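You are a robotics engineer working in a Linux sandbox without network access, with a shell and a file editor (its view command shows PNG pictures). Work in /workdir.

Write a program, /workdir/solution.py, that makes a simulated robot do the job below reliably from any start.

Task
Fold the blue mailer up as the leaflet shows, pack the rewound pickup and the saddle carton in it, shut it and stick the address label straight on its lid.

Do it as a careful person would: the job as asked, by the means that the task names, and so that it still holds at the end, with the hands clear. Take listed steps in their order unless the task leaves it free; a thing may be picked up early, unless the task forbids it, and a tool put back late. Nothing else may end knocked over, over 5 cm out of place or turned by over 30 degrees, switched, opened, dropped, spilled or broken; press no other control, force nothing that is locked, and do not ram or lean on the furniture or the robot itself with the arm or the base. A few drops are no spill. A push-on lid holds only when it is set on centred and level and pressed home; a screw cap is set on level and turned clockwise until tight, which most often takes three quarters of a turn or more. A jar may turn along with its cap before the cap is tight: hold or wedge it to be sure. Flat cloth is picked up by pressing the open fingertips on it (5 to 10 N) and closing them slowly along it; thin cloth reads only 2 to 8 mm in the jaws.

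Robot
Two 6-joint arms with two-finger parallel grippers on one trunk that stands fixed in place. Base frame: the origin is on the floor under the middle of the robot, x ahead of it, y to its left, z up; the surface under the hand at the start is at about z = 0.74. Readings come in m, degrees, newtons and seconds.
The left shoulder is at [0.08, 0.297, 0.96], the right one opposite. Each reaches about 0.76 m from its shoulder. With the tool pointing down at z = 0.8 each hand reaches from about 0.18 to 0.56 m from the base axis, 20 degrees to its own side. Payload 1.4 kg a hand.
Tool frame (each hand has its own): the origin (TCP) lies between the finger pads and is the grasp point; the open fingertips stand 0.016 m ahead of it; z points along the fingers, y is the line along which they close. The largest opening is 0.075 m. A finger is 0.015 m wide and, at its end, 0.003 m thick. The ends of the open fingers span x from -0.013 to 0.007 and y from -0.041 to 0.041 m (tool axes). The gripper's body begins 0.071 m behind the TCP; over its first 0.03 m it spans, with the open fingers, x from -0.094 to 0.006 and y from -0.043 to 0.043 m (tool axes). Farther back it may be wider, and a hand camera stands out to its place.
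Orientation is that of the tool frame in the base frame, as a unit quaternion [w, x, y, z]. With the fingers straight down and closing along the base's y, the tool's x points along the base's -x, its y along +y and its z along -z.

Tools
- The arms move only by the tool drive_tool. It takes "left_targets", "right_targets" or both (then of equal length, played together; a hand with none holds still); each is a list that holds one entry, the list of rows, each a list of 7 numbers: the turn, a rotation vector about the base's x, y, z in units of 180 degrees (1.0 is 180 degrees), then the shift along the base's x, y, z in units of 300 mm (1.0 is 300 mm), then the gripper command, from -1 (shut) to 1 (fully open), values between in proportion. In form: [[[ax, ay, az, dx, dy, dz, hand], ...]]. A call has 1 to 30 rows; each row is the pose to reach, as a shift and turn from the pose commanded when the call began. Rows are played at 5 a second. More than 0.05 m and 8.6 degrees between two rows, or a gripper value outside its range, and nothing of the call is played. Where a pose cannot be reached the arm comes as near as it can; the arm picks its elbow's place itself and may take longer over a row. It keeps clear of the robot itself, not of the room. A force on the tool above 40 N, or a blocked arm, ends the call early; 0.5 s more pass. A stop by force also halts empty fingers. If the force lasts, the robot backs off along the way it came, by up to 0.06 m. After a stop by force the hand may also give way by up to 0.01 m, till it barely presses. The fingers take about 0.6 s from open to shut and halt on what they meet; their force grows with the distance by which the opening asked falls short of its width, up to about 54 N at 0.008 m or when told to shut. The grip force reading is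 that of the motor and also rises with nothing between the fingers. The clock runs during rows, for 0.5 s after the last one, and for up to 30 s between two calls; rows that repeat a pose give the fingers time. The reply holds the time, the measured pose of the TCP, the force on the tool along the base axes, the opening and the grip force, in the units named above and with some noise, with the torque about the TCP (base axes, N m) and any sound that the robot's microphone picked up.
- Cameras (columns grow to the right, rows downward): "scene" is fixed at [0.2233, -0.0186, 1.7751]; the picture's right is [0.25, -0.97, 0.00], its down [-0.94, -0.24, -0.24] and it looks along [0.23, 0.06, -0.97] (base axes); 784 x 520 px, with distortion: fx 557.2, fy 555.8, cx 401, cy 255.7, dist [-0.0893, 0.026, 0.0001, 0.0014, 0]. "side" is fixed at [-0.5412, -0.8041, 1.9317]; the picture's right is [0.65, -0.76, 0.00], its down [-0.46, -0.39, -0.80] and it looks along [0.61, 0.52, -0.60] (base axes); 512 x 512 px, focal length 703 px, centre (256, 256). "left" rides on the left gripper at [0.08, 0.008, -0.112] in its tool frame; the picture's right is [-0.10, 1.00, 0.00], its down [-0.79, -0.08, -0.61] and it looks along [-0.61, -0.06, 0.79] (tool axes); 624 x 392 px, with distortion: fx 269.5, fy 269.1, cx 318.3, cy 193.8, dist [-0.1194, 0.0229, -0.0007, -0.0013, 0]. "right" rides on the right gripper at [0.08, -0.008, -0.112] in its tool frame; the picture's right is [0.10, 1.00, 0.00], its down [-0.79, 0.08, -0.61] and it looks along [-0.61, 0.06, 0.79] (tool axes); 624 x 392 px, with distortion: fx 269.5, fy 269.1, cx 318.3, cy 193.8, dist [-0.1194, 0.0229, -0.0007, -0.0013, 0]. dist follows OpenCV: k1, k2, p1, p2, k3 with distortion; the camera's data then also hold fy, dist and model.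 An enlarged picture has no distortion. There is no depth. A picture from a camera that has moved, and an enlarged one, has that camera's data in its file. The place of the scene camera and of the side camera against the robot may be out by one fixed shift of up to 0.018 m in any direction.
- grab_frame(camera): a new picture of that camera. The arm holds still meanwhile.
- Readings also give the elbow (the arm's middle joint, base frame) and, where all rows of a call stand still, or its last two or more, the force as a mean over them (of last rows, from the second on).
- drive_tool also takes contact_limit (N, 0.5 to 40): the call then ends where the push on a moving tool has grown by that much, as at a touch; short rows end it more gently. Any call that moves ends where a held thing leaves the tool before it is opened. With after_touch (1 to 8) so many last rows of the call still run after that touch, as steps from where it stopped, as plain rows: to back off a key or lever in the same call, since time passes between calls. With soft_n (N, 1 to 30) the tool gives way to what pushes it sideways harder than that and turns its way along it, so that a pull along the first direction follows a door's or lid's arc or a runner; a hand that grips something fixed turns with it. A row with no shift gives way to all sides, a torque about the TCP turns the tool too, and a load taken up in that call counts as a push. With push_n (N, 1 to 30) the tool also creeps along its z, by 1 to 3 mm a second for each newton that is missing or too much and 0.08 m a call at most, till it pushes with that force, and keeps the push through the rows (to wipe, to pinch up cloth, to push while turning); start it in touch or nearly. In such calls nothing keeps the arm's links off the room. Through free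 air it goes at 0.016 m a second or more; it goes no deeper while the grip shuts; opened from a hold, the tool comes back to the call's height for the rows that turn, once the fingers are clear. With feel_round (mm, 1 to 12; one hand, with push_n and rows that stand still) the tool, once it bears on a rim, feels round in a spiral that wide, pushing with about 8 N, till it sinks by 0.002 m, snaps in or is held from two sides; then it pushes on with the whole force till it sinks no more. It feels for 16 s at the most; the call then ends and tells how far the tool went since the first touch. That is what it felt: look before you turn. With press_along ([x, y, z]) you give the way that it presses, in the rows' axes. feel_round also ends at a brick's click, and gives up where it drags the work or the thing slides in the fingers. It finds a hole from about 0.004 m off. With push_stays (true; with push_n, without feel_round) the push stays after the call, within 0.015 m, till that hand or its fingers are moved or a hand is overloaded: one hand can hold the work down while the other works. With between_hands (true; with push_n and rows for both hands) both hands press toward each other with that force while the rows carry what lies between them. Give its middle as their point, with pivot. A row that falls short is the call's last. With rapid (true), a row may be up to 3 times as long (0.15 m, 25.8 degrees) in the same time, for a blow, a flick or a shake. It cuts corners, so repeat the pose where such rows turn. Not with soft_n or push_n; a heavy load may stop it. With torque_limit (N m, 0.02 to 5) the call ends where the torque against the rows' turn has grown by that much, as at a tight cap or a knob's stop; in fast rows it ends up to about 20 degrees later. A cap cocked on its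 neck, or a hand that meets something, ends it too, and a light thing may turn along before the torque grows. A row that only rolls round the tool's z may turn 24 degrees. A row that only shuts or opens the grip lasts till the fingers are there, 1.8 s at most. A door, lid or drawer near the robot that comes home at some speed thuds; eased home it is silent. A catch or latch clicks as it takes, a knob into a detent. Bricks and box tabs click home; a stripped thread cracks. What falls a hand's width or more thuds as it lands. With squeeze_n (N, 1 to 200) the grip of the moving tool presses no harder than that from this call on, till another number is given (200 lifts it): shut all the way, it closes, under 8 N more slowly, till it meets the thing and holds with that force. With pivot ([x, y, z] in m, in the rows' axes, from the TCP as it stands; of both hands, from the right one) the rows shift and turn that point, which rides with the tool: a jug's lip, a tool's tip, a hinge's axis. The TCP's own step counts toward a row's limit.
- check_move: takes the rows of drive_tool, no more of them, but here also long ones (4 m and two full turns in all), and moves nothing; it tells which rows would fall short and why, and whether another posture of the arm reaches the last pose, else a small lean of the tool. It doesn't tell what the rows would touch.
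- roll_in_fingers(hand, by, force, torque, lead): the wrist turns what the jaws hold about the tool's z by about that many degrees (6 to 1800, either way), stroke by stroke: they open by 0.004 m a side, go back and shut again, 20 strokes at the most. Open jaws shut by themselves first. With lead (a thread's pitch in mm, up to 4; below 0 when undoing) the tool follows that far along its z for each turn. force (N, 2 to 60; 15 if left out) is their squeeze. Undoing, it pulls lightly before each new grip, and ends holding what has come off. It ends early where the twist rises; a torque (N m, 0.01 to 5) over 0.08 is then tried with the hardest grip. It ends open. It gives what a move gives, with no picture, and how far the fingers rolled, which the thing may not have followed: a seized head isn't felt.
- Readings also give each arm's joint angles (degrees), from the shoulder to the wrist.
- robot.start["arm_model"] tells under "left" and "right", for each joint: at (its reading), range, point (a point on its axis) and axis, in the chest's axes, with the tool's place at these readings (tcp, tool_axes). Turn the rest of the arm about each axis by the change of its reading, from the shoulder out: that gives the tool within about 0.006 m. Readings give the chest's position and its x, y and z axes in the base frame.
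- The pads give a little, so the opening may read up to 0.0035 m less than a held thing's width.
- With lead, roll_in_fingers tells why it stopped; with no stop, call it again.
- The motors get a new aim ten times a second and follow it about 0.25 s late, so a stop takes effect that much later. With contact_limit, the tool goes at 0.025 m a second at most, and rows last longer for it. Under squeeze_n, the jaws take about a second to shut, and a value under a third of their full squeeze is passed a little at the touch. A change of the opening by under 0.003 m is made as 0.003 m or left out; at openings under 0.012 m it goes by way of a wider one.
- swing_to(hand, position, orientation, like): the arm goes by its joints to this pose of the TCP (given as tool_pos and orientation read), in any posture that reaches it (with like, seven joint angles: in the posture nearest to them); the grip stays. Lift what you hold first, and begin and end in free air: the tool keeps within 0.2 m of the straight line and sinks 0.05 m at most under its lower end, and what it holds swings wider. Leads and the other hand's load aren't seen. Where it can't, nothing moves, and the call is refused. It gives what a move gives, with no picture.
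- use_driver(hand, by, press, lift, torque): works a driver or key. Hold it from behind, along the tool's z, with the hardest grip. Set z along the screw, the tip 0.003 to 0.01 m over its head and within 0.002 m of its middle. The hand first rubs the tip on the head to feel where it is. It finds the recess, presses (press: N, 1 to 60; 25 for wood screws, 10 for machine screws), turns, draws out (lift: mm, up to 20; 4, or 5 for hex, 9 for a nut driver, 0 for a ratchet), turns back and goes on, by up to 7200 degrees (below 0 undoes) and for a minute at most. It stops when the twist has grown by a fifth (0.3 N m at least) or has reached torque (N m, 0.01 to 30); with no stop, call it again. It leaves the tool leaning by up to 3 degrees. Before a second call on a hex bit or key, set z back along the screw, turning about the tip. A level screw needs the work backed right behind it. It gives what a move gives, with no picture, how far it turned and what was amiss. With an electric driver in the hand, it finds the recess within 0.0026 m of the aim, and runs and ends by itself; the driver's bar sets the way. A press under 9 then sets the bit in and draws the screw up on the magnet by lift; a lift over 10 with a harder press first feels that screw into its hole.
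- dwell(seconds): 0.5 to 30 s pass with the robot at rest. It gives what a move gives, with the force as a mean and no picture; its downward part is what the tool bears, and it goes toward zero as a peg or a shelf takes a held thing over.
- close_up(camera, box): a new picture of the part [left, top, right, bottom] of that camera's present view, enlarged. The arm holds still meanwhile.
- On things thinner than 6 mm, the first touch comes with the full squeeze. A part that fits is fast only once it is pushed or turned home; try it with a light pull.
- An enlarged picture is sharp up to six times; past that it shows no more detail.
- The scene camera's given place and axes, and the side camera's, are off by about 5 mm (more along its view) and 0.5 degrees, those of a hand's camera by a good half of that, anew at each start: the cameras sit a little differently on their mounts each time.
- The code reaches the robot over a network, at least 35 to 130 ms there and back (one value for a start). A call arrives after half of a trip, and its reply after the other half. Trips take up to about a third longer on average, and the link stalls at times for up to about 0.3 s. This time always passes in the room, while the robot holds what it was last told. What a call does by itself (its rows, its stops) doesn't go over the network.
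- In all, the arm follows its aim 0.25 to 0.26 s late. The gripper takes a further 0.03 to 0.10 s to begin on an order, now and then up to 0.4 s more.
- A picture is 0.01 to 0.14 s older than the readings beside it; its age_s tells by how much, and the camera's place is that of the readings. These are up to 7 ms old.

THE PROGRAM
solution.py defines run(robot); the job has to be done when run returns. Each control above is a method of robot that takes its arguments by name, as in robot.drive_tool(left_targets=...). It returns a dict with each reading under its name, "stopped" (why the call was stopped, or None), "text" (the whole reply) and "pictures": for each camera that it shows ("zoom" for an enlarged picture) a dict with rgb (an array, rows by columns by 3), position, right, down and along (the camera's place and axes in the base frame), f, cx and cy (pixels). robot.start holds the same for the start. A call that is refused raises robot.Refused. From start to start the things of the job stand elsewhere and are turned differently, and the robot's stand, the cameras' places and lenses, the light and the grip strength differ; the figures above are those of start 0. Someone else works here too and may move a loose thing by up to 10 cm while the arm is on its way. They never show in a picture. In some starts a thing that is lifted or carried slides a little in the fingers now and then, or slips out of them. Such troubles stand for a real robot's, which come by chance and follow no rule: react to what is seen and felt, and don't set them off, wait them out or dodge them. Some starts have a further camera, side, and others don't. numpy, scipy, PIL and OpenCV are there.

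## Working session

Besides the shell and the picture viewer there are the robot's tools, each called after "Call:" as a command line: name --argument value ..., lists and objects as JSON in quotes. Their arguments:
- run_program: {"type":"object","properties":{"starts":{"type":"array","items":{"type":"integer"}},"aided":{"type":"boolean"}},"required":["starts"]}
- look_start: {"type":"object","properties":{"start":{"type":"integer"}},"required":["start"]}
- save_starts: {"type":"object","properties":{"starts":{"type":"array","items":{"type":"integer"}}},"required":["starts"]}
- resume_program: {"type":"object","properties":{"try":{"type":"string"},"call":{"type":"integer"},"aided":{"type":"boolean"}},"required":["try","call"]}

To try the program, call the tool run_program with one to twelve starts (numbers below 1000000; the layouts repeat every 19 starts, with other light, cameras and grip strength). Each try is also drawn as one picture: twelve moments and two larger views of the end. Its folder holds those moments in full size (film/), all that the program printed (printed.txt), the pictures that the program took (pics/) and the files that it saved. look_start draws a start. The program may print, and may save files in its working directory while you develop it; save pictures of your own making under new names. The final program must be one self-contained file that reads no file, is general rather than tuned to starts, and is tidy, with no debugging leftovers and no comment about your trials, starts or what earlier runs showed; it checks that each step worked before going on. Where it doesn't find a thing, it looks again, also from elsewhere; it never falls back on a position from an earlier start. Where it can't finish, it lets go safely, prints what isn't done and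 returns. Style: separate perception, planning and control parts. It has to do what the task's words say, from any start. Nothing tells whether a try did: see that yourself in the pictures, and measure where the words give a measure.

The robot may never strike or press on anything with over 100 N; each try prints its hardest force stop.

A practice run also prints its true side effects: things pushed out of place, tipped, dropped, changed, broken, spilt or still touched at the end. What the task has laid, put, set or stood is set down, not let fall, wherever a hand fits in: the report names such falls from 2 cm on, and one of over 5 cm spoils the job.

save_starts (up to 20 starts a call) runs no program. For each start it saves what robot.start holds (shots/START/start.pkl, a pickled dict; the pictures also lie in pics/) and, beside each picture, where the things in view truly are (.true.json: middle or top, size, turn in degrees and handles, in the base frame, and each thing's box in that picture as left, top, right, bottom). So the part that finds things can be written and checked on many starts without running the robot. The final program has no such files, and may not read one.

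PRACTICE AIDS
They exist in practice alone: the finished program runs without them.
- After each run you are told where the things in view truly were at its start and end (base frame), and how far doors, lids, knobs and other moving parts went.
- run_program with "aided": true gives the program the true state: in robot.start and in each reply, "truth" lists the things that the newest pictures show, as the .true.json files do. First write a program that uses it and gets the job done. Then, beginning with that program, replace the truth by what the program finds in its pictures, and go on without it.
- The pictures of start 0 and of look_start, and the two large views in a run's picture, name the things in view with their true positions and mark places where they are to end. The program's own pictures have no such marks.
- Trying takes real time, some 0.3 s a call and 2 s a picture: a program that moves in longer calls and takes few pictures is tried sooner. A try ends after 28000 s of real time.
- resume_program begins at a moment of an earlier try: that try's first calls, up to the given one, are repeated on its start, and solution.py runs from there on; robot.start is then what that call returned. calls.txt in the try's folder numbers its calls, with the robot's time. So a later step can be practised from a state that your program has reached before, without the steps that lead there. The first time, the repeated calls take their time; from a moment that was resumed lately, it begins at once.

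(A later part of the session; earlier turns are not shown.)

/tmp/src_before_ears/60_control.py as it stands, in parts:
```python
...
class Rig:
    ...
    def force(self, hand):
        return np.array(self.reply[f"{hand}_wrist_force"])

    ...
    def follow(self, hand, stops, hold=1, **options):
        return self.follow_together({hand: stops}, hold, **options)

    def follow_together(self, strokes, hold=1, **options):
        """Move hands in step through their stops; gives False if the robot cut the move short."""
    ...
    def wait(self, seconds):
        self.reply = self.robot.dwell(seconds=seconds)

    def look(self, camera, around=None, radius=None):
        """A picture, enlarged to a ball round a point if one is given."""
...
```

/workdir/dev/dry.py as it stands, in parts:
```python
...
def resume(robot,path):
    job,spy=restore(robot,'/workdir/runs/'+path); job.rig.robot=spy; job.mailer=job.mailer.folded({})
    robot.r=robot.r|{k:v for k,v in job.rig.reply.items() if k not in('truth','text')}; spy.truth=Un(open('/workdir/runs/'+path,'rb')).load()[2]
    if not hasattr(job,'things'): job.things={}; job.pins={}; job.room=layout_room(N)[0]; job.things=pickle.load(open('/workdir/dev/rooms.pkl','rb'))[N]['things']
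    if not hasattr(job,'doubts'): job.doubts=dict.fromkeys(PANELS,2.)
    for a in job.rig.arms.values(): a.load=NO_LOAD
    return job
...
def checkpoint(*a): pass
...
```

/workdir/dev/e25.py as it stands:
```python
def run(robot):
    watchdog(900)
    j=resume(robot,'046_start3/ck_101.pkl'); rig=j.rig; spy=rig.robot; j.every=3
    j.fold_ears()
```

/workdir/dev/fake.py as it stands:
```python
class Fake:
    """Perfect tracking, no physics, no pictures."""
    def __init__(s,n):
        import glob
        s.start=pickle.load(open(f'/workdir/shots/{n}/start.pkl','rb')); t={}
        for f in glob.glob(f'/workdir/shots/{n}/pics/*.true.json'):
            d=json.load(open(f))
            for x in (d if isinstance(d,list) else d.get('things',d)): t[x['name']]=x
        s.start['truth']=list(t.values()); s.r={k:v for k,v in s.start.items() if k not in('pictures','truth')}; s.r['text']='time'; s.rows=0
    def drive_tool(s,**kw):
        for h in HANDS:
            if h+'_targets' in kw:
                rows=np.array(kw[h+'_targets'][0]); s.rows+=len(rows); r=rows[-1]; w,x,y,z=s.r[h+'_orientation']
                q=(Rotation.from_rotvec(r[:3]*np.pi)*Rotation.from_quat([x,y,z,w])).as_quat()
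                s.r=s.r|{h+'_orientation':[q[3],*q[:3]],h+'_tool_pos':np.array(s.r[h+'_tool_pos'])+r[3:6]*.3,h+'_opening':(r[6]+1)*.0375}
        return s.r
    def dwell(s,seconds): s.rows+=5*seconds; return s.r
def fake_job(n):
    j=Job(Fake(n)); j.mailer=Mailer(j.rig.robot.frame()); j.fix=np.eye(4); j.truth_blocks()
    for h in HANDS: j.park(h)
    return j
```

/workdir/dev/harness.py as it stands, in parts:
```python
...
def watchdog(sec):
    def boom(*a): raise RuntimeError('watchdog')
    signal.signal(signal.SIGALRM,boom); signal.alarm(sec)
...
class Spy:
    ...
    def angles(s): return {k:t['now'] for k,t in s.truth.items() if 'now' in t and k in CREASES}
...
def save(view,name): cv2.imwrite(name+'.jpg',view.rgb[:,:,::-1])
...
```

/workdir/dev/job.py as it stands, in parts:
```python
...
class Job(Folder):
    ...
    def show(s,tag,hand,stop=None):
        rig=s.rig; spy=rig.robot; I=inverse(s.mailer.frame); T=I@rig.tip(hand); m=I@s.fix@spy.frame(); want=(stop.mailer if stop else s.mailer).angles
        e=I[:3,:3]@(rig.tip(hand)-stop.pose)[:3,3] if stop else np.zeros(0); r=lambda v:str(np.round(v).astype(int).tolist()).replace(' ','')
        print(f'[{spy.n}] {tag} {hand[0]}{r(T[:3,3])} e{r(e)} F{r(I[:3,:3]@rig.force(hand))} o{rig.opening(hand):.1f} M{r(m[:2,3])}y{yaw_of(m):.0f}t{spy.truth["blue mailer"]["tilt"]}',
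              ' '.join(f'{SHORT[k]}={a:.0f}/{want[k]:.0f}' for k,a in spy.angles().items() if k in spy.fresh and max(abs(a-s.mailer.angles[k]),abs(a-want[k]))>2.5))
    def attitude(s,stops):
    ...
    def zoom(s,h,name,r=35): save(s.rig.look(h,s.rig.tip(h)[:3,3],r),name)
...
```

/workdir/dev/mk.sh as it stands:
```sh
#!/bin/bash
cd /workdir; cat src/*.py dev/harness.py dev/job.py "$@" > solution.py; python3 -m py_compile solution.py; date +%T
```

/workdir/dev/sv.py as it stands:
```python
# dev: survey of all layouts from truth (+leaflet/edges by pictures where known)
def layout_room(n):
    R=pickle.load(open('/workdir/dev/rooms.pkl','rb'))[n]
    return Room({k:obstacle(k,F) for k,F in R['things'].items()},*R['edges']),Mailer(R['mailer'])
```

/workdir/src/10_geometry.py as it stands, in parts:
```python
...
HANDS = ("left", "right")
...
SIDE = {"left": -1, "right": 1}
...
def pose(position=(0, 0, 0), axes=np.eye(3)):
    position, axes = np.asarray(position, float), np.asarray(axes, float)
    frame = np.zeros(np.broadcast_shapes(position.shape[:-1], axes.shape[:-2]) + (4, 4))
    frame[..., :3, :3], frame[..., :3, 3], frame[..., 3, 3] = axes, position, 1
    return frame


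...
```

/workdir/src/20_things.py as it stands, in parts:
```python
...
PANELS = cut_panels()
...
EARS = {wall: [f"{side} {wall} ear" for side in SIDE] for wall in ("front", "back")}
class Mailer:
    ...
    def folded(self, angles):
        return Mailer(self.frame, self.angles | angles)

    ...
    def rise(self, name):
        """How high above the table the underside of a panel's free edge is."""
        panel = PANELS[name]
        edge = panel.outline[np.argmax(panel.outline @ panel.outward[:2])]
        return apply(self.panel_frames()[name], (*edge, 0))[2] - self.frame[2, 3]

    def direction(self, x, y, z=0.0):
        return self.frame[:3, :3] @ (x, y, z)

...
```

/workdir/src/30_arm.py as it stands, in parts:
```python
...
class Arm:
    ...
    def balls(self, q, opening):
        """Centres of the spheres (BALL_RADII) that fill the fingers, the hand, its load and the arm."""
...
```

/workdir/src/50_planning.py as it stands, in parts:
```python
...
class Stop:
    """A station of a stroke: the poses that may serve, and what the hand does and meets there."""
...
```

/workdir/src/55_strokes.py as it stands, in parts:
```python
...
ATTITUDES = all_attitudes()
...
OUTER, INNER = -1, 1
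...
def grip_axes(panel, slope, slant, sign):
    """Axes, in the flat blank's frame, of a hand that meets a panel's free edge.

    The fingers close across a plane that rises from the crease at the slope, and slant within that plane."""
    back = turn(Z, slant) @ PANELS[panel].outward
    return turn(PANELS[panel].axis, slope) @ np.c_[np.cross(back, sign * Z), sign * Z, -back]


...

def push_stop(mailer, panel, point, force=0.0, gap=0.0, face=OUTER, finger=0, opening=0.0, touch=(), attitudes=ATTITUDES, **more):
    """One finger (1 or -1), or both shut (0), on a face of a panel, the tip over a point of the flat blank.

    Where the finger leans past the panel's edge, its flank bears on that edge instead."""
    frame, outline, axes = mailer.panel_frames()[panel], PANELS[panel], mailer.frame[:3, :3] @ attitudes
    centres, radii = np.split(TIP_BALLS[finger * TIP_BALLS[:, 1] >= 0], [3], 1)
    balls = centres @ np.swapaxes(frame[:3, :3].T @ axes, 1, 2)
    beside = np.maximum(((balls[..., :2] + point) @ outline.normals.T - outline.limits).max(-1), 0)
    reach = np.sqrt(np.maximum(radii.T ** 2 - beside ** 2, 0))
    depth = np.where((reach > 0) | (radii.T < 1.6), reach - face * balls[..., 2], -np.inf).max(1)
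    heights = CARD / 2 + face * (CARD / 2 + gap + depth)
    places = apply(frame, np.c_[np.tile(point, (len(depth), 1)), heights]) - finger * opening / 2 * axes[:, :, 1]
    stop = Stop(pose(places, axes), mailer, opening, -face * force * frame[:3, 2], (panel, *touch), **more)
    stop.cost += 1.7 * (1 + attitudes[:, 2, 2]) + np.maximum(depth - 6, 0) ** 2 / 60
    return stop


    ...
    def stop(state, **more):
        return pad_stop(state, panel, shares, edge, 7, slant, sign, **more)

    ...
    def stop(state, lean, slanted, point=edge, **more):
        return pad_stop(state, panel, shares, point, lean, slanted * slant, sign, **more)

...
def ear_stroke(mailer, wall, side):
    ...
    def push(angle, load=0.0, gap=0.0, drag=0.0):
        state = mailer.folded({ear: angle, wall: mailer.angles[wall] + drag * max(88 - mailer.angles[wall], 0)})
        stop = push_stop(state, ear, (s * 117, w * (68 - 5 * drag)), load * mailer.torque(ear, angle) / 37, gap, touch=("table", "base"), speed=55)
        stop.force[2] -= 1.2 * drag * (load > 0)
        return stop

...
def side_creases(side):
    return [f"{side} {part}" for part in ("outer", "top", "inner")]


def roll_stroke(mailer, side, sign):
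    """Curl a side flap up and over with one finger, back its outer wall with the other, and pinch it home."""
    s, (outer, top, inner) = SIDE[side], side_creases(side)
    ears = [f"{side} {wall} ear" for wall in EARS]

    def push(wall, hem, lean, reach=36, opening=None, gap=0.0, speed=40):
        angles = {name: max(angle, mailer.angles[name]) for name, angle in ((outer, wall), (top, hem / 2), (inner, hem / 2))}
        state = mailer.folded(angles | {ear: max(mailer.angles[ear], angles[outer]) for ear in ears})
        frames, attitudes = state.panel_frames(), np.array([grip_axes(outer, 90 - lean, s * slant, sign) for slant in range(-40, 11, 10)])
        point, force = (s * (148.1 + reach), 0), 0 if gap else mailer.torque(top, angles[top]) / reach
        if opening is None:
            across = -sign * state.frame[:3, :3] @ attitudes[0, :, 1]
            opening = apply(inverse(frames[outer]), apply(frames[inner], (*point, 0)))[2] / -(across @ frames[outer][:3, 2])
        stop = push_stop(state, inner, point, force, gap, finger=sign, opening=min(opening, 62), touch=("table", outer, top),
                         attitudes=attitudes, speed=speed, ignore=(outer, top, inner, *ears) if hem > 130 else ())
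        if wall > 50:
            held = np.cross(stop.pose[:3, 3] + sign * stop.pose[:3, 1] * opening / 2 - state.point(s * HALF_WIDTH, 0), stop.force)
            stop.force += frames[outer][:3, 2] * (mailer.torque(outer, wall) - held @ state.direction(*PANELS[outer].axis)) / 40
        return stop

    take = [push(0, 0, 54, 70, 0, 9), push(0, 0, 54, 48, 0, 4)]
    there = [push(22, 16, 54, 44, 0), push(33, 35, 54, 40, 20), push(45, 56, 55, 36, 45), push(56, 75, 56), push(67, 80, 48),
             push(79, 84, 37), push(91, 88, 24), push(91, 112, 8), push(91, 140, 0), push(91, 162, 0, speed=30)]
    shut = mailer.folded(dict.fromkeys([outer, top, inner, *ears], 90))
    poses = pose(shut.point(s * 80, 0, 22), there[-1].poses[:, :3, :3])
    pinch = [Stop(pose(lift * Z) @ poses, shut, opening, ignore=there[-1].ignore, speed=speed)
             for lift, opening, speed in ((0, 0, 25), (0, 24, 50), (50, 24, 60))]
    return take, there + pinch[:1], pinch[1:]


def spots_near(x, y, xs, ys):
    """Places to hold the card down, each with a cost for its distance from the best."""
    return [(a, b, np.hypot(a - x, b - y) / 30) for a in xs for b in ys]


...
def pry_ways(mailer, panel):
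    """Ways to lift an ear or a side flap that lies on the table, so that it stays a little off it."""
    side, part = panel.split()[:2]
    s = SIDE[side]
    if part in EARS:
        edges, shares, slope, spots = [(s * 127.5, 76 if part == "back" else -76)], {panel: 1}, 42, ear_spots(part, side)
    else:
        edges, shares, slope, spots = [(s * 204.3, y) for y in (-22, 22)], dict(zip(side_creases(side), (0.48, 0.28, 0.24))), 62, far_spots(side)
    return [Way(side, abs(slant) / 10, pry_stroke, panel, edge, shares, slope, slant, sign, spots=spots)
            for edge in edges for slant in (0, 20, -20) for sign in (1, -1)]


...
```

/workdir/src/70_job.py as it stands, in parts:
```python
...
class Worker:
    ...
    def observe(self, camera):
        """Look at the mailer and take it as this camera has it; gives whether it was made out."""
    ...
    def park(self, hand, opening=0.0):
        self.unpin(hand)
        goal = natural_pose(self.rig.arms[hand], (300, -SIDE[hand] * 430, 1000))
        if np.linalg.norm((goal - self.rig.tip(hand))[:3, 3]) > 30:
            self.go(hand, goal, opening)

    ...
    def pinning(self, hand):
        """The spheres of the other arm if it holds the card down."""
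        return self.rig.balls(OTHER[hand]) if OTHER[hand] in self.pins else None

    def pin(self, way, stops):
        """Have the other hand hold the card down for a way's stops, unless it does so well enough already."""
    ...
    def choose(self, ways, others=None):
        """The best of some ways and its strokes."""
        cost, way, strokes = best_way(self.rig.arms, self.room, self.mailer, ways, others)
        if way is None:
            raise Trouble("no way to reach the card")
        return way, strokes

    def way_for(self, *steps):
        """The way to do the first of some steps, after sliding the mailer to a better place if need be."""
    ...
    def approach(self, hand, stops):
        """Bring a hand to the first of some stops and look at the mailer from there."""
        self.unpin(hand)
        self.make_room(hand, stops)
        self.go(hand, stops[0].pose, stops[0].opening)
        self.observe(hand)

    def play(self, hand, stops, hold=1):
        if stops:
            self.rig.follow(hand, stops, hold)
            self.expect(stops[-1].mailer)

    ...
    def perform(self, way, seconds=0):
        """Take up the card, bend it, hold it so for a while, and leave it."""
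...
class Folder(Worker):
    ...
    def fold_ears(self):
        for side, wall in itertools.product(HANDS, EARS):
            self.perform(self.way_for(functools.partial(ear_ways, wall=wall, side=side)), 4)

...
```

Call:
resume_program --try "046_start3" --call 101 --aided true

```text
start 3: the program ran to its end; ended at 416 s after 54 calls; force stops 0; side effects: ret box is still touched; picture: runs/049_start3/film.png
truly, at the start (base frame, m): blue mailer middle [0.355, -0.138, 0.741], turned -66.0 degrees; rewound pickup middle [0.29, 0.15, 0.748], turned 126.0 degrees; blue mailer inside top [0.358, -0.136, 0.743], turned -66.0 degrees; saddle carton middle [0.476, 0.147, 0.748], turned 41.0 degrees; address label middle [0.341, -0.446, 0.815], turned -94.0 degrees; blue mailer right front ear middle [0.325, -0.263, 0.741], turned to -0.0 degrees (shut 90.0, open 0.0); blue mailer front wall middle [0.282, -0.171, 0.741], turned to 0.0 degrees (shut 90.0, open 0.0); blue mailer right outer wall middle [0.401, -0.24, 0.741], turned to -0.0 degrees (shut 90.0, open 0.0); blue mailer right wall top middle [0.414, -0.27, 0.741], turned to -0.0 degrees (shut 90.0, open 0.0); blue mailer right inner wall middle [0.427, -0.298, 0.741], turned to -0.0 degrees (shut 90.0, open 0.0); label feeder middle [0.383, -0.45, 0.777], turned -94.0 degrees; blue mailer right back ear middle [0.469, -0.198, 0.741], turned to 0.0 degrees (shut 90.0, open 0.0); blue mailer left front ear middle [0.241, -0.077, 0.741], turned to -0.0 degrees (shut 90.0, open 0.0); blue mailer back wall middle [0.428, -0.104, 0.741], turned to -0.0 degrees (shut 90.0, open 0.0); blue mailer left outer wall middle [0.309, -0.035, 0.741], turned to -0.0 degrees (shut 90.0,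 open 0.0); blue mailer left wall top middle [0.295, -0.006, 0.741], turned to -0.0 degrees (shut 90.0, open 0.0)
truly, at the end (base frame, m): blue mailer middle [0.364, -0.064, 0.741], turned -90.0 degrees; rewound pickup middle [0.571, 0.193, 0.748], turned 179.0 degrees; blue mailer inside top [0.368, -0.064, 0.743], turned -90.0 degrees; saddle carton middle [0.557, 0.12, 0.748], turned 0.0 degrees; address label middle [0.341, -0.446, 0.815], turned -94.0 degrees; blue mailer right back ear middle [0.404, -0.148, 0.775], turned to 81.7 degrees (shut 90.0, open 0.0); blue mailer right outer wall middle [0.363, -0.177, 0.742], turned to 0.7 degrees (shut 90.0, open 0.0); blue mailer left front ear middle [0.33, 0.017, 0.773], turned to 87.0 degrees (shut 90.0, open 0.0); blue mailer right wall top middle [0.363, -0.209, 0.742], turned to 0.5 degrees (shut 90.0, open 0.0); blue mailer right front ear middle [0.329, -0.145, 0.773], turned to 86.8 degrees (shut 90.0, open 0.0); blue mailer left back ear middle [0.406, 0.023, 0.775], turned to 70.7 degrees (shut 90.0, open 0.0); blue mailer left outer wall middle [0.365, 0.048, 0.742], turned to 0.1 degrees (shut 90.0, open 0.0); blue mailer front wall middle [0.307, -0.064, 0.77], turned to 80.0 degrees (shut 90.0, open 0.0); blue mailer right inner wall middle [0.363, -0.241, 0.743], turned to -0.0 degrees (shut 90.0, open 0.0); blue mailer back wall middle [0.426, -0.065, 0.769], turned to 69.2 degrees (shut 90.0, open 0.0); blue mailer left wall top middle [0.365, 0.081, 0.742], turned to 1.2 degrees (shut 90.0, open 0.0)
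truly, parts that move: blue mailer right front ear turns from 90 (shut) to 0 (open) degrees: -0 at the start, -1.1 to 150.1 on the way, 86.8 at the end; blue mailer front wall turns from 90 (shut) to 0 (open) degrees: 0 at the start, 0 to 84.1 on the way, 80 at the end; blue mailer right outer wall turns from 90 (shut) to 0 (open) degrees: -0 at the start, -0 to 0.9 on the way, 0.7 at the end; blue mailer right wall top turns from 90 (shut) to 0 (open) degrees: -0 at the start, -0 to 0.5 on the way, 0.5 at the end; blue mailer right inner wall turns from 90 (shut) to 0 (open) degrees: -0 at the start, -0 to -0 on the way, -0 at the end; blue mailer right back ear turns from 90 (shut) to 0 (open) degrees: 0 at the start, 0 to 141.5 on the way, 81.7 at the end; blue mailer left front ear turns from 90 (shut) to 0 (open) degrees: -0 at the start, -1.1 to 150.3 on the way, 87 at the end; blue mailer back wall turns from 90 (shut) to 0 (open) degrees: -0 at the start, -0 to 85.7 on the way, 69.2 at the end
n l d[-1,1,0]y1 front=80 back=79 lfe=86
CK 115 115
way left ear_stroke['back','left'] 0s 24@150c-70 36@170c-73 48@180c-75 48@-165c-70 60@-160c-69 60@-160c-69
[118] pin 24@-60c-20  r[48,-6,4] e[3,-6,-2] F[1,-2,23] o0.0 M[0,0]y0t0 
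[120] seen l d[0,-5,0]y-1 front=80 back=80 lfe=86
[121] 2/2 l[-120,60,13] e[-2,-1,-4] F[1,4,0] o0.0 M[0,0]y0t0 
[122] 3/7 l[-93,17,18] e[2,-3,-3] F[-1,2,-1] o0.0 M[0,0]y0t0 back=80/82 lbe=78/75
[123] 6/7 l[-61,22,7] e[-5,-1,-6] F[-1,-1,-1] o0.0 M[0,0]y0t0 back=67/88 lbe=110/138
[124] 7/7 l[-55,27,5] e[-5,-3,-9] F[-1,1,-1] o0.0 M[0,0]y0t0 back=64/88 lbe=124/152
[126] 3/4 l[-90,14,12] e[-1,-1,-2] F[1,-2,-2] o0.0 M[0,0]y0t0 back=64/88 lbe=71/88
[127] 4/4 l[-99,20,23] e[1,1,-1] F[1,2,-5] o0.0 M[0,0]y0t0 back=64/80 lbe=71/88
[128] seen l d[-1,5,0]y0 front=79 back=63 lfe=86 lbe=68
CK 128 128
way right ear_stroke['front','right'] 0s 36@-10c-130 24@-0c-132
[132] pin 12@-135c179  l[-48,-3,2] e[-3,-3,-2] F[1,0,22] o0.0 M[0,0]y-0t0 lbe=71/68
[134] seen r d[1,-4,1]y0 front=80 back=64 lfe=86 lbe=68
[135] 2/2 r[118,-65,15] e[1,1,0] F[-1,-1,1] o0.0 M[0,0]y-0t0 rfe=2/-1 lbe=71/68
[136] 3/7 r[95,-22,22] e[0,-3,2] F[3,-1,1] o0.0 M[0,0]y-0t0 rfe=74/75 lbe=71/68
[137] 6/7 r[60,-24,10] e[2,-3,-3] F[1,2,-1] o0.0 M[0,0]y-0t0 rfe=137/138 front=80/88 lbe=71/68
[138] 7/7 r[54,-29,8] e[3,-1,-5] F[2,3,-1] o0.0 M[0,0]y-0t0 rfe=150/152 front=80/88 lbe=71/68
[140] 3/4 r[90,-16,11] e[-1,0,-3] F[0,1,-1] o0.0 M[0,0]y-0t0 rfe=88/88 front=80/88 lbe=71/68
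[141] 4/4 r[101,-19,22] e[-1,0,-2] F[0,1,-1] o0.0 M[0,0]y-0t0 rfe=87/88 front=80/80 lbe=71/68
[142] seen r d[2,0,2]y-0 front=79 back=63 lfe=86 lbe=68 rfe=87
CK 142 142
way right ear_stroke['back','right'] 0s 36@30c-107 48@15c-102 48@-0c-105 48@-15c-110 60@-20c-111 60@-20c-111
[145] pin 24@-120c-160  l[-52,-5,1] e[-7,-5,-5] F[-1,0,22] o0.0 M[0,0]y-0t0 lbe=71/68
[147] seen r d[-1,-2,-1]y1 front=79 back=64 lfe=86 lbe=68 rfe=87
[148] 2/2 r[119,66,9] e[2,-1,-4] F[0,3,-1] o0.0 M[0,0]y0t0 lbe=71/68
[149] 3/7 r[94,24,25] e[-1,0,-2] F[3,5,-3] o0.0 M[0,0]y0t0 rbe=74/75 back=86/71 lbe=71/68
[150] 6/7 r[60,25,8] e[4,2,-6] F[2,-1,1] o0.0 M[0,0]y0t0 rbe=129/138 back=74/88 lbe=71/68
[151] 7/7 r[54,31,6] e[4,1,-8] F[1,1,1] o0.0 M[0,0]y0t0 rbe=142/152 back=70/88 lbe=71/68
[153] 3/4 r[87,13,11] e[-2,-2,-3] F[0,-1,-1] o0.0 M[0,0]y0t0 rbe=82/88 back=70/88 lbe=71/68
[154] 4/4 r[99,24,29] e[-1,-2,-4] F[-2,0,-1] o0.0 M[0,0]y0t0 rbe=82/88 back=69/64 lbe=71/68
[155] seen r d[2,0,1]y-0 front=80 back=68 lfe=86 lbe=68 rfe=86 rbe=84
CK 155 155
```

```bash
cd /workdir && python3 - <<'EOF'
p='src/55_strokes.py'; s=open(p).read()
s=s.replace('''touch=(), attitudes=ATTITUDES, **more):''','''touch=(), attitudes=ATTITUDES,
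              flank=8.0, **more):''')
s=s.replace('''    Where the finger leans past the panel's edge, its flank bears on that edge instead."""''','''    Where the finger leans past the panel's edge, its flank bears on that edge instead, which is avoided beyond some millimetres."""''')
s=s.replace('''    depth = np.where((reach > 0) | (radii.T < 1.6), reach - face * balls[..., 2], -np.inf).max(1)
''','''    depths = np.where((reach > 0) | (radii.T < 1.6), reach - face * balls[..., 2], -np.inf)
    depth = depths.max(1)
''')
s=s.replace("np.maximum(depth - 6, 0) ** 2 / 60","((depth - depths[:, radii[:, 0] < 2].max(1)) / flank) ** 2")
s=s.replace('''gap, touch=("table", "base"), speed=55)
        stop.force[2]''','''gap, touch=("table", "base"), flank=1.0, speed=55)
        stop.force[2]''')
s=s.replace("drag * max(88 - mailer.angles[wall], 0)","drag * max(84 - mailer.angles[wall], 0)").replace("(68 - 5 * drag)","(69 - 6 * drag)")
open(p,'w').write(s)
p='src/70_job.py'; s=open(p).read()
s=s.replace("itertools.product(HANDS, EARS):\n            self.perform","itertools.product(HANDS, (\"back\", \"front\")):\n            self.perform")
open(p,'w').write(s)
EOF
dev/mk.sh dev/e25.py; python3 dev/dry.py 3 2>&1 | tail
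```

```text
23:43:23
way left ear_stroke['back','left'] 0s 36@150c-21 36@170c-25 36@-170c-28 36@-150c-28 36@-130c-26
way left ear_stroke['front','left'] 0s 36@-150c-28 24@180c-24
way right ear_stroke['back','right'] 0s 36@30c174 36@10c178 36@-10c-178 36@-30c-174
way right ear_stroke['front','right'] 0s 36@-10c-130
sim s 75.8
```

```bash
cd /workdir && cat > dev/e25.py <<'EOF'
def run(robot):
    watchdog(900)
    j=resume(robot,'046_start3/ck_101.pkl'); rig=j.rig; spy=rig.robot; j.every=99
    j.fold_ears()
    j.every=1
    j.perform(j.way_for(functools.partial(roll_ways, side='left')), 1)
    j.park('left'); j.park('right'); j.observe('scene')
EOF
dev/mk.sh dev/e25.py; python3 dev/dry.py 3 2>&1 | tail -22 | cut -c1-200
```

```text
23:43:41
way left ear_stroke['back','left'] 0s 36@150c-21 36@170c-25 36@-170c-28 36@-150c-28 36@-130c-26
way left ear_stroke['front','left'] 0s 36@-150c-28 24@180c-24
way right ear_stroke['back','right'] 0s 36@30c174 36@10c178 36@-10c-178 36@-30c-174
way right ear_stroke['front','right'] 0s 36@-10c-130
cost inf
l ['left', -1] 15 0=table:-4b12 1=table:-8b12
l ['left', 1] 15 0=j5:-17 1=j3:-15 2=j5:-10 3=j5:-6 4=j5:-2 5=j5:2 6=j5:3
Traceback (most recent call last):
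  File "/workdir/dev/dry.py", line 20, in <module>
    f=Fake(N); run(f); print('sim s',f.rows/5)
               ~~~^^^
  File "<string>", line 2023, in run
  File "<string>", line 1967, in way_for
  File "<string>", line 1756, in way_for
Trouble: no place for the mailer where the card can be reached
```

```bash
cd /workdir && python3 - <<'EOF'
p='src/55_strokes.py'; s=open(p).read()
s=s.replace('''    ears = [f"{side} {wall} ear" for wall in EARS]

    def push(wall''','''    ears = [f"{side} {wall} ear" for wall in EARS]
    mailer = mailer if mailer.rise(inner) > 6 else mailer.folded({outer: 11, top: 4, inner: 4})

    def push(wall''')
open(p,'w').write(s)
EOF
dev/mk.sh dev/e25.py; python3 dev/dry.py 3 2>&1 | tail -12 | cut -c1-200
```

```text
23:44:07
way left ear_stroke['back','left'] 0s 36@150c-21 36@170c-25 36@-170c-28 36@-150c-28 36@-130c-26
way left ear_stroke['front','left'] 0s 36@-150c-28 24@180c-24
way right ear_stroke['back','right'] 0s 36@30c174 36@10c178 36@-10c-178 36@-30c-174
way right ear_stroke['front','right'] 0s 36@-10c-130
way left pry_stroke['leftinner',(-204.3,-22),62,0,-1] 0s 7@-180c-90
way left roll_stroke['left',-1] 0s 56@-156c-74 57@-156c-73 58@-156c-73 41@-149c-78 31@-138c-82 30@-90c-90
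sim s 135.4
```

Call:
resume_program --try "046_start3" --call 101 --aided true

```text
start 3: the program ran to its end; ended at 479 s after 79 calls; force stops 0; side effects: none; picture: runs/050_start3/film.png
truly, at the start (base frame, m): blue mailer middle [0.355, -0.138, 0.741], turned -66.0 degrees; rewound pickup middle [0.29, 0.15, 0.748], turned 126.0 degrees; blue mailer inside top [0.358, -0.136, 0.743], turned -66.0 degrees; saddle carton middle [0.476, 0.147, 0.748], turned 41.0 degrees; address label middle [0.341, -0.446, 0.815], turned -94.0 degrees; blue mailer right front ear middle [0.325, -0.263, 0.741], turned to -0.0 degrees (shut 90.0, open 0.0); blue mailer front wall middle [0.282, -0.171, 0.741], turned to 0.0 degrees (shut 90.0, open 0.0); blue mailer right outer wall middle [0.401, -0.24, 0.741], turned to -0.0 degrees (shut 90.0, open 0.0); blue mailer right wall top middle [0.414, -0.27, 0.741], turned to -0.0 degrees (shut 90.0, open 0.0); blue mailer right inner wall middle [0.427, -0.298, 0.741], turned to -0.0 degrees (shut 90.0, open 0.0); label feeder middle [0.383, -0.45, 0.777], turned -94.0 degrees; blue mailer right back ear middle [0.469, -0.198, 0.741], turned to 0.0 degrees (shut 90.0, open 0.0); blue mailer left front ear middle [0.241, -0.077, 0.741], turned to -0.0 degrees (shut 90.0, open 0.0); blue mailer back wall middle [0.428, -0.104, 0.741], turned to -0.0 degrees (shut 90.0, open 0.0); blue mailer left outer wall middle [0.309, -0.035, 0.741], turned to -0.0 degrees (shut 90.0, open 0.0); blue mailer left wall top middle [0.295, -0.006, 0.741], turned to -0.0 degrees (shut 90.0, open 0.0)
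truly, at the end (base frame, m): blue mailer middle [0.384, -0.056, 0.741], turned -96.0 degrees; rewound pickup middle [0.571, 0.193, 0.748], turned 179.0 degrees; blue mailer inside top [0.388, -0.057, 0.743], turned -96.0 degrees; saddle carton middle [0.557, 0.12, 0.748], turned 0.0 degrees; address label middle [0.341, -0.446, 0.815], turned -94.0 degrees; label feeder middle [0.383, -0.45, 0.777], turned -94.0 degrees; blue mailer right lid wing middle [0.471, -0.158, 0.84], turned to 0.0 degrees (shut 90.0, open 0.0); blue mailer right inner wall middle [0.367, -0.232, 0.742], turned to -0.0 degrees (shut 90.0, open 0.0); blue mailer right wall top middle [0.37, -0.2, 0.742], turned to 0.4 degrees (shut 90.0, open 0.0); machine head middle [0.359, -0.591, 0.763], turned -86.0 degrees; blue mailer right back ear middle [0.418, -0.142, 0.776], turned to 84.5 degrees (shut 90.0, open 0.0); blue mailer right front ear middle [0.34, -0.133, 0.773], turned to 87.4 degrees (shut 90.0, open 0.0); blue mailer tuck flap middle [0.512, -0.069, 0.907], turned to 0.1 degrees (shut 90.0, open 0.0); blue mailer right outer wall middle [0.373, -0.168, 0.742], turned to 0.1 degrees (shut 90.0, open 0.0); blue mailer lid middle [0.48, -0.066, 0.839], turned to -0.9 degrees (shut 90.0, open 0.0); machine head middle [0.359, -0.645, 0.763], turned -96.0 degrees
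truly, parts that move: blue mailer right front ear turns from 90 (shut) to 0 (open) degrees: -0 at the start, -1.1 to 151.5 on the way, 87.4 at the end; blue mailer front wall turns from 90 (shut) to 0 (open) degrees: 0 at the start, 0 to 82.3 on the way, 77.3 at the end; blue mailer right outer wall turns from 90 (shut) to 0 (open) degrees: -0 at the start, -0 to 0.9 on the way, 0.1 at the end; blue mailer right wall top turns from 90 (shut) to 0 (open) degrees: -0 at the start, -0 to 0.5 on the way, 0.4 at the end; blue mailer right inner wall turns from 90 (shut) to 0 (open) degrees: -0 at the start, -0 to -0 on the way, -0 at the end; blue mailer right back ear turns from 90 (shut) to 0 (open) degrees: 0 at the start, 0 to 147.5 on the way, 84.5 at the end; blue mailer left front ear turns from 90 (shut) to 0 (open) degrees: -0 at the start, -1.1 to 150.4 on the way, 86.9 at the end; blue mailer back wall turns from 90 (shut) to 0 (open) degrees: -0 at the start, -0 to 79.5 on the way, 67.8 at the end
K 154 154
way left roll_stroke['left',-1] 0s 55@-168c-82 56@-168c-82 57@-168c-82 38@-164c-84 26@-157c-86 20@-90c-90
[157] pin 36@-10c-25  r[29,-4,5] e[4,-4,-2] F[0,-2,22] o0.0 M[0,0]y-0t0 rfe=88/84 rbe=85/82 lo=0/4 lt=26/13 li=-0/10
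[159] seen l d[-2,0,0]y-1 front=76 back=69 lfe=85 lbe=74 lt=13?6!26 li=11?7!-0 rfe=84 rbe=81
[160] 1/2 l[-218,-1,23] e[-1,-1,0] F[1,-1,1] o0.0 M[0,0]y0t0 rfe=88/84 rbe=85/81 lt=26/13 li=-0/11
[161] 2/2 l[-196,1,18] e[0,1,3] F[0,0,1] o0.0 M[0,0]y0t0 rfe=88/84 rbe=85/81 lt=26/13 li=-0/11
[162] 1/11 l[-178,0,54] e[-1,0,-2] F[0,2,-1] o0.0 M[0,0]y0t0 rfe=88/84 rbe=85/81 lo=10/22 lt=38/13 li=4/11
[163] 2/11 l[-162,0,62] e[-1,0,-3] F[-1,1,-1] o19.8 M[0,0]y0t0 rfe=88/84 rbe=85/81 lo=17/33 lt=50/18 li=8/18
[164] 3/11 l[-136,1,69] e[-1,1,2] F[-2,0,2] o45.4 M[0,0]y0t0 rfe=88/84 rbe=84/81 lo=34/45 lt=58/28 li=10/28
[165] 4/11 l[-107,0,68] e[-2,0,1] F[-2,-2,2] o42.5 M[0,0]y0t0 rfe=88/84 rbe=84/81 lo=52/56 lt=64/38 li=10/38
[166] 5/11 l[-88,0,75] e[2,0,9] F[-3,-2,3] o45.4 M[0,0]y0t0 rfe=88/84 rbe=84/81 lo=70/67 lt=54/40 lbe=81/74 li=7/40
[167] 6/11 l[-70,0,71] e[6,0,9] F[-1,-2,2] o45.4 M[0,0]y0t0 rfe=88/84 rbe=84/81 lfe=88/85 lo=86/79 lt=55/42 lbe=88/79 li=7/42
[168] 7/11 l[-62,-1,60] e[0,-1,3] F[-3,-2,2] o45.4 M[0,0]y0t0 rfe=88/84 rbe=84/81 lfe=92/91 lo=89/91 lt=62/44 lbe=94/91 li=23/44
[169] 8/11 l[-60,0,52] e[3,0,5] F[-3,-3,3] o42.5 M[0,0]y0t0 rfe=88/84 rbe=84/81 lfe=96/91 lo=90/91 lt=66/56 lbe=98/91 li=41/56
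[170] 9/11 l[-64,0,44] e[4,0,10] F[1,2,5] o32.8 M[0,0]y0t0 rfe=88/84 rbe=84/81 lfe=97/91 lo=92/91 lt=57/70 lbe=98/91 li=76/70
  !![171] stopped in row 3 (left hand): the held thing left the tool; the commanded pose is now the measured one ['stopped in row 3 (left hand): the held thing left the tool; the commanded pose is now the measured one']
[171] 10/11 l[-72,1,43] e[2,1,17] F[0,0,1] o18.7 M[0,0]y0t0 rfe=88/84 rbe=84/81 lfe=91/91 lo=90/91 lt=50/81 lbe=92/91 li=106/81
[172] 11/11 l[-75,3,42] e[5,3,20] F[1,0,11] o13.3 M[1,1]y-1t0 rfe=88/84 rbe=84/81 lfe=89/90 lo=90/90 lt=49/90 lbe=90/90 li=117/90
[174] 1/2 l[-71,5,36] e[9,5,14] F[-1,-2,5] o23.8 M[0,1]y-1t0 rfe=88/84 rbe=84/81 lt=47/90 li=106/90
[175] 2/2 l[-80,-3,66] e[0,-3,-6] F[-1,-2,-3] o23.8 M[-2,-1]y0t0 rfe=88/84 rbe=84/81 lfe=87/90 lo=82/90 lt=39/90 lbe=86/90 li=76/90
[176] seen l d[1,-4,3]y0 front=77 back=67 lfe=83 lbe=90?12!86 lo=81 lt=31?6!39 li=84!75 rfe=88 rbe=81
CK 176 176
[180] seen s d[-5,20,-1]y-7 front=87 back=69 lfe=83 lbe=92?12 lo=98 lt=34 li=84 rfe=88 rbe=88 ro=-4
```

```bash
cd /workdir && cut -c1-200 runs/050_start3/printed.txt | sed -n '1,42p' | grep -v "^CK\|pin" | cut -c1-170; cat > dev/e26.py <<'EOF'
def run(robot):
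    watchdog(900)
    j=resume(robot,'050_start3/ck_154.pkl'); rig=j.rig; spy=rig.robot; j.every=99
    way=j.way_for(functools.partial(roll_ways, side='left')); take,there,back=j.choose([way])[1]
    j.pin(way,take+there+back); j.approach('left',take+there+back); take,there,back=j.choose([way],j.pinning('left'))[1]
    j.play('left',take); j.play('left',there[:8]); checkpoint(j,rig,'curl')
    for s in there[8:]: s.force=s.force-3*Z
    j.every=1; j.play('left',there[8:],3)
    rig.wait(2); j.show('wait','left'); print(rig.reply['left_grasp_force']); j.zoom('left','a',50); save(rig.look('right'),'b')
    for o in (14,8,0):
        p=there[-1]; j.play('left',[Stop(p.pose,p.mailer,o,-8*Z,speed=25)],5); print(rig.reply['left_grasp_force'])
    j.zoom('left','c',50); save(rig.look('right'),'d')
EOF
dev/mk.sh dev/e26.py
```

```text
way left ear_stroke['back','left'] 0s 36@150c-21 36@170c-25 36@-170c-28 36@-150c-28 36@-130c-26
[107] seen l d[0,2,-1]y-1 front=82 back=80
[108] 2/2 l[-120,60,13] e[-3,-1,-5] F[0,2,0] o0.0 M[0,0]y0t0 
[109] 7/7 l[-54,28,5] e[-5,-3,-10] F[0,1,-2] o0.0 M[0,0]y0t0 back=75/84 lbe=132/152
[111] 4/4 l[-99,18,23] e[2,0,-2] F[1,1,-2] o0.0 M[0,0]y0t0 back=65/80 lbe=74/88
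[112] seen l d[-1,5,-2]y1 front=82 back=66 lbe=76
way left ear_stroke['front','left'] 0s 36@-150c-28 24@180c-24
[114] seen l d[0,-1,-1]y-0 front=83 back=65 lbe=77
[115] 2/2 l[-117,-64,18] e[0,-2,0] F[0,1,1] o0.0 M[0,0]y-0t0 lbe=74/77
[116] 7/7 l[-55,-34,11] e[-4,-5,-4] F[-2,0,1] o0.0 M[0,0]y-0t0 front=79/84 lfe=150/152 lbe=74/77
[118] 4/4 l[-102,-18,21] e[1,0,-2] F[0,1,-1] o0.0 M[0,0]y-0t0 front=79/83 lfe=87/88 lbe=74/77
[119] seen l d[-1,1,1]y0 front=79 back=63 lfe=87 lbe=77
way right ear_stroke['back','right'] 0s 36@50c154 48@30c147 36@30c174 36@10c178 36@-10c-178 36@-30c-174
[125] seen r d[1,-6,3]y0 front=79 back=65 lfe=87 lbe=77
[126] 2/2 r[116,67,11] e[-1,0,-3] F[0,2,-1] o0.0 M[0,0]y0t0 lbe=74/77
[127] 7/7 r[51,30,12] e[1,-1,-3] F[1,0,0] o0.0 M[0,0]y0t0 rbe=148/152 back=74/84 lbe=74/77
[129] 4/4 r[100,26,30] e[-2,0,-3] F[0,0,-2] o0.0 M[0,0]y0t0 rbe=85/88 back=69/65 lbe=74/77
[130] seen r d[2,-1,0]y-0 front=80 back=68 lfe=87 lbe=77 rbe=84
way right ear_stroke['front','right'] 0s 36@-30c-152 24@-0c-156
[132] seen r d[-2,1,-1]y0 front=79 back=69 lfe=87 lbe=77 rbe=83
[133] 2/2 r[116,-64,16] e[-1,-1,0] F[0,-1,-2] o0.0 M[0,0]y-0t0 lbe=74/77
[134] 7/7 r[54,-33,11] e[4,-3,-4] F[1,0,2] o0.0 M[0,0]y-0t0 rfe=151/152 front=77/84 lbe=74/77
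[136] 4/4 r[102,-19,24] e[-1,1,-2] F[-1,1,0] o0.0 M[0,0]y-0t0 rfe=88/88 front=77/79 lbe=74/77
[137] seen r d[-1,2,1]y-1 front=77 back=72 lfe=87 lbe=77 rfe=84 rbe=82
way left pry_stroke['leftinner',(-204.3,-22),62,0,-1] 0s 7@-180c-90
[143] seen l d[1,2,-2]y0 front=77 back=71 lfe=87 lbe=73 rfe=84 rbe=82
[144] 1/4 l[-191,-22,28] e[-2,0,1] F[-1,-2,0] o42.8 M[0,0]y-0t0 rfe=88/84 rbe=85/82
[145] 2/4 l[-191,-24,3] e[-3,-2,0] F[-1,-1,4] o42.8 M[0,0]y-0t0 rfe=88/84 rbe=85/82
[146] 3/4 l[-179,-24,4] e[-2,-2,1] F[-7,0,4] o43.6 M[0,0]y-0t0 rfe=88/84 rbe=85/82
[147] 4/4 l[-179,-24,4] e[-2,-2,1] F[-7,0,5] o43.6 M[0,0]y-0t0 rfe=88/84 rbe=85/82
[148] 1/5 l[-179,-25,10] e[-1,-3,-1] F[-6,0,-1] o43.6 M[0,0]y-0t0 rfe=88/84 rbe=85/82 lo=2/2
[149] 2/5 l[-176,-25,25] e[-1,-3,-4] F[-7,-1,0] o43.6 M[1,0]y-0t0 rfe=88/84 rbe=85/82 lo=3/8 lt=8/7 li=8/4
[150] 3/5 l[-167,-25,44] e[2,-3,-2] F[-4,-1,1] o43.6 M[1,0]y-0t0 rfe=88/84 rbe=85/82 lo=3/14 lt=21/11 li=15/7
[151] 4/5 l[-145,-24,61] e[13,-2,-4] F[-5,-6,2] o43.2 M[1,0]y-0t0 rfe=88/84 rbe=85/82 lo=2/21 lt=50/15 li=14/11
[152] 5/5 l[-128,-24,75] e[14,-2,-7] F[-3,-3,0] o43.2 M[1,0]y-0t0 rfe=88/84 rbe=85/82 lo=12/28 lt=58/19 li=12/14
23:47:22
```

Call:
resume_program --try "050_start3" --call 154 --aided true

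```text
start 3: the program ran to its end; ended at 463 s after 18 calls; force stops 0; side effects: ret box is still touched; ret box left inner is still touched; picture: runs/051_start3/film.png
truly, at the start (base frame, m): blue mailer middle [0.355, -0.138, 0.741], turned -66.0 degrees; rewound pickup middle [0.29, 0.15, 0.748], turned 126.0 degrees; blue mailer inside top [0.358, -0.136, 0.743], turned -66.0 degrees; saddle carton middle [0.476, 0.147, 0.748], turned 41.0 degrees; address label middle [0.341, -0.446, 0.815], turned -94.0 degrees; blue mailer right front ear middle [0.325, -0.263, 0.741], turned to -0.0 degrees (shut 90.0, open 0.0); blue mailer front wall middle [0.282, -0.171, 0.741], turned to 0.0 degrees (shut 90.0, open 0.0); blue mailer right outer wall middle [0.401, -0.24, 0.741], turned to -0.0 degrees (shut 90.0, open 0.0); blue mailer right wall top middle [0.414, -0.27, 0.741], turned to -0.0 degrees (shut 90.0, open 0.0); blue mailer right inner wall middle [0.427, -0.298, 0.741], turned to -0.0 degrees (shut 90.0, open 0.0); label feeder middle [0.383, -0.45, 0.777], turned -94.0 degrees; blue mailer right back ear middle [0.469, -0.198, 0.741], turned to 0.0 degrees (shut 90.0, open 0.0); blue mailer left front ear middle [0.241, -0.077, 0.741], turned to -0.0 degrees (shut 90.0, open 0.0); blue mailer back wall middle [0.428, -0.104, 0.741], turned to -0.0 degrees (shut 90.0, open 0.0); blue mailer left outer wall middle [0.309, -0.035, 0.741], turned to -0.0 degrees (shut 90.0, open 0.0); blue mailer left wall top middle [0.295, -0.006, 0.741], turned to -0.0 degrees (shut 90.0, open 0.0)
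truly, at the end (base frame, m): blue mailer middle [0.364, -0.065, 0.741], turned -90.0 degrees; rewound pickup middle [0.571, 0.193, 0.748], turned 179.0 degrees; blue mailer inside top [0.368, -0.065, 0.743], turned -90.0 degrees; saddle carton middle [0.557, 0.12, 0.748], turned 0.0 degrees; address label middle [0.341, -0.446, 0.815], turned -94.0 degrees; blue mailer left inner wall middle [0.365, 0.042, 0.749], turned to 20.4 degrees (shut 90.0, open 0.0); blue mailer left front ear middle [0.324, 0.008, 0.775], turned to 110.6 degrees (shut 90.0, open 0.0); blue mailer left outer wall middle [0.365, 0.048, 0.744], turned to 5.2 degrees (shut 90.0, open 0.0); blue mailer left back ear middle [0.407, 0.007, 0.775], turned to 109.7 degrees (shut 90.0, open 0.0); blue mailer left wall top middle [0.365, 0.073, 0.748], turned to 155.2 degrees (shut 90.0, open 0.0); blue mailer right back ear middle [0.405, -0.147, 0.776], turned to 84.5 degrees (shut 90.0, open 0.0); blue mailer right front ear middle [0.324, -0.145, 0.775], turned to 87.7 degrees (shut 90.0, open 0.0); blue mailer back wall middle [0.427, -0.065, 0.768], turned to 67.4 degrees (shut 90.0, open 0.0); blue mailer front wall middle [0.303, -0.064, 0.769], turned to 70.5 degrees (shut 90.0, open 0.0); blue mailer right outer wall middle [0.364, -0.177, 0.742], turned to 0.6 degrees (shut 90.0, open 0.0); blue mailer right wall top middle [0.364, -0.21, 0.742], turned to 0.5 degrees (shut 90.0, open 0.0)
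truly, parts that move: blue mailer right front ear turns from 90 (shut) to 0 (open) degrees: -0 at the start, -1.1 to 151.5 on the way, 87.7 at the end; blue mailer front wall turns from 90 (shut) to 0 (open) degrees: 0 at the start, 0 to 83.6 on the way, 70.5 at the end; blue mailer right outer wall turns from 90 (shut) to 0 (open) degrees: -0 at the start, -0 to 0.9 on the way, 0.6 at the end; blue mailer right wall top turns from 90 (shut) to 0 (open) degrees: -0 at the start, -0 to 0.5 on the way, 0.5 at the end; blue mailer right inner wall turns from 90 (shut) to 0 (open) degrees: -0 at the start, -0 to -0 on the way, -0 at the end; blue mailer right back ear turns from 90 (shut) to 0 (open) degrees: 0 at the start, 0 to 147.5 on the way, 84.5 at the end; blue mailer left front ear turns from 90 (shut) to 0 (open) degrees: -0 at the start, -1.1 to 150.4 on the way, 110.6 at the end; blue mailer back wall turns from 90 (shut) to 0 (open) degrees: -0 at the start, -0 to 79.5 on the way, 67.4 at the end
way left roll_stroke['left',-1] 0s 55@-168c-82 56@-168c-82 57@-168c-82 38@-164c-84 26@-157c-86 20@-90c-90
[157] pin 36@-10c-25  r[30,-5,4] e[5,-5,-3] F[1,0,21] o0.0 M[0,0]y-0t0 rfe=88/84 rbe=85/82 lo=0/4 lt=26/13 li=-0/10
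[159] seen l d[-2,0,0]y-1 front=76 back=69 lfe=85 lbe=74 lt=13?6!26 li=11?7!-0 rfe=84 rbe=81
[160] 2/2 l[-197,1,18] e[-1,1,3] F[-2,2,-3] o0.0 M[0,0]y-0t0 rfe=88/84 rbe=85/81 lt=26/13 li=-0/11
[161] 8/8 l[-72,-2,61] e[-9,-2,13] F[-5,-3,8] o41.8 M[0,0]y-0t0 rfe=88/84 front=84/76 rbe=84/81 lfe=147/91 back=72/69 lo=60/91 lt=108/56 lbe=130/91 li=4/56
CK curl 161
[162] 1/3 l[-65,-1,58] e[2,-1,24] F[-2,-2,15] o32.0 M[0,0]y-0t0 rfe=88/84 rbe=84/81 lfe=150/91 back=74/69 lo=66/91 lt=115/70 lbe=147/91 li=-1/70
[163] 2/3 l[-76,-3,23] e[-2,-3,-3] F[0,0,3] o20.2 M[0,0]y-0t0 rfe=88/84 front=70/76 rbe=84/81 lfe=118/91 lo=17/91 lt=157/81 lbe=116/91 li=8/81
[164] 3/3 l[-81,-2,20] e[-1,-2,-2] F[2,1,3] o0.0 M[0,0]y-0t0 rfe=88/84 front=70/76 rbe=84/81 lfe=115/90 lo=13/90 lt=157/90 lbe=114/90 li=12/90
[165] wait l[-81,-2,20] e[] F[1,1,2] o0.0 M[0,0]y-0t0 rfe=88/84 front=70/76 rbe=84/81 lfe=115/90 lo=13/90 lt=157/90 lbe=114/90 li=12/90
41.9
[168] 1/1 l[-83,-4,15] e[-3,-4,-7] F[0,-1,4] o14.4 M[0,0]y-0t0 rfe=88/84 front=70/76 rbe=84/81 lfe=112/90 lo=7/90 lt=156/90 lbe=111/90 li=18/90
0.1
[169] 1/1 l[-81,-3,14] e[-1,-3,-8] F[1,0,5] o8.6 M[0,0]y-0t0 rfe=88/84 front=70/76 rbe=84/81 lfe=110/90 lo=5/90 lt=156/90 lbe=110/90 li=19/90
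1.5
[170] 1/1 l[-81,-4,13] e[-1,-4,-9] F[0,0,4] o0.0 M[0,0]y-0t0 rfe=88/84 front=70/76 rbe=84/81 lfe=111/90 lo=5/90 lt=155/90 lbe=110/90 li=20/90
42.2
```

```bash
cd /workdir
python3 - <<'EOF'
p='src/55_strokes.py'; s=open(p).read()
a=s.index("def roll_stroke("); b=s.index("def spots_near(")
s=s[:a]+'''def roll_stroke(mailer, side, sign):
    """Lift a side flap with one finger, back its outer wall with the other, curl it over the ears and pinch it home."""
    s, (outer, top, inner) = SIDE[side], side_creases(side)
    ears = [f"{side} {wall} ear" for wall in EARS]
    mailer = mailer if mailer.rise(inner) > 6 else mailer.folded({top: 24})

    def stop(panel, reach, wall, hem, lean, opening, inward=0.0, up=0.0, gap=0.0, speed=35):
        angles = {outer: wall, top: min(hem, 90), inner: hem - 90} | dict.fromkeys(ears, wall)
        state = mailer.folded({name: max(angle, mailer.angles[name]) for name, angle in angles.items()})
        attitudes = np.array([grip_axes(outer, 90 - lean, s * slant, sign) for slant in range(-40, 11, 10)])
        part = push_stop(state, panel, (PANELS[panel].hinge[0] + s * reach, 0), 0, gap, OUTER, sign if panel == inner else -sign, opening,
                         ("table", outer, top, inner), attitudes, speed=speed, ignore=(outer, top, inner, *ears) if panel == outer else ())
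        part.force = mailer.direction(-s * inward, 0, up)
        return part

    take = [stop(inner, 72, 0, 0, 56, 0, gap=14), stop(inner, 44, 0, 0, 58, 0, gap=2)]
    lift = [stop(inner, *row) for row in ((33, 10, 36, 58, 0, 0.5, 1), (21, 22, 42, 60, 0, 1, 1), (13, 40, 45, 60, 0, 2, 0.5),
                                          (13, 62, 48, 60, 12, 2.5, 0), (13, 80, 50, 60, 34, 3, -1))]
    curl = [stop(outer, *row) for row in ((37, 91, 50, 60, 40, 5, -1), (37, 91, 67, 48, 44, 5, -2), (37, 91, 85, 32, 46, 5, -2),
                                          (37, 91, 104, 16, 46, 4, -3), (36, 91, 120, 0, 42, 3, -3), (33, 91, 145, 0, 28, 2, -3),
                                          (30, 90, 170, 0, 16, 1, -3))]
    pinch = [stop(outer, 30, 90, 180, 0, 9, 0, -3), stop(outer, 30, 90, 180, 0, 24, gap=7.5), stop(outer, 30, 90, 180, 0, 24, gap=7.5)]
    pinch[0].opening, pinch[2].poses = 0, pose(45 * Z) @ pinch[2].poses
    return take, lift + curl + pinch[:1], pinch[1:]


'''+s[b:]
s=s.replace("(0.48, 0.28, 0.24))), 62,","(0.08, 0.7, 0.22))), 64,")
open(p,'w').write(s)

p='src/60_control.py'; s=open(p).read()
s=s.replace('''        return self.follow_together({hand: stops}, hold, **options)
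''','''        return self.follow_together({hand: stops}, hold, **options)
''')
open(p,'w').write(s)
EOF
cat > dev/e26.py <<'EOF'
def run(robot):
    watchdog(900)
    j=resume(robot,'050_start3/ck_154.pkl'); rig=j.rig; spy=rig.robot; j.every=99
    j.mailer=j.mailer.folded({'left outer':0,'left top':26,'left inner':0})
    way=j.way_for(functools.partial(roll_ways, side='left')); take,there,back=j.choose([way])[1]
    j.pin(way,take+there+back); j.approach('left',take+there+back);j.mailer=j.mailer.folded({'left outer':0,'left top':26,'left inner':0}); take,there,back=j.choose([way],j.pinning('left'))[1]
    j.play('left',take); j.every=2; j.play('left',there[:10]); checkpoint(j,rig,'curl')
    j.every=1; j.play('left',there[10:],3)
    rig.wait(2); j.show('wait','left'); print(rig.reply['left_grasp_force']); j.zoom('left','a',50); save(rig.look('right'),'b')
    j.play('left',back); j.observe('left')
EOF
sed -i 's/ for k,a in spy.angles().items() if k in spy.fresh and max(abs(a-s.mailer.angles\[k\]),abs(a-want\[k\]))>2.5))/ for k,a in spy.angles().items() if k in spy.fresh and max(abs(a-s.mailer.angles[k]),abs(a-want[k]))>4.5))/' dev/job.py
dev/mk.sh dev/e26.py;  python3 dev/dry.py 3 2>&1 | tail -12 | cut -c1-200
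```

```text
23:53:23
way left roll_stroke['left',-1] 0s 57@-168c-82 59@-168c-81 61@-168c-81 51@-154c-75 37@-146c-79 20@-90c-90
l ['left', -1] 17 11=platform:13b200
Traceback (most recent call last):
  File "/workdir/dev/dry.py", line 20, in <module>
    f=Fake(N); run(f); print('sim s',f.rows/5)
               ~~~^^^
  File "<string>", line 2019, in run
  File "<string>", line 1933, in choose
  File "<string>", line 1738, in choose
Trouble: no way to reach the card
```

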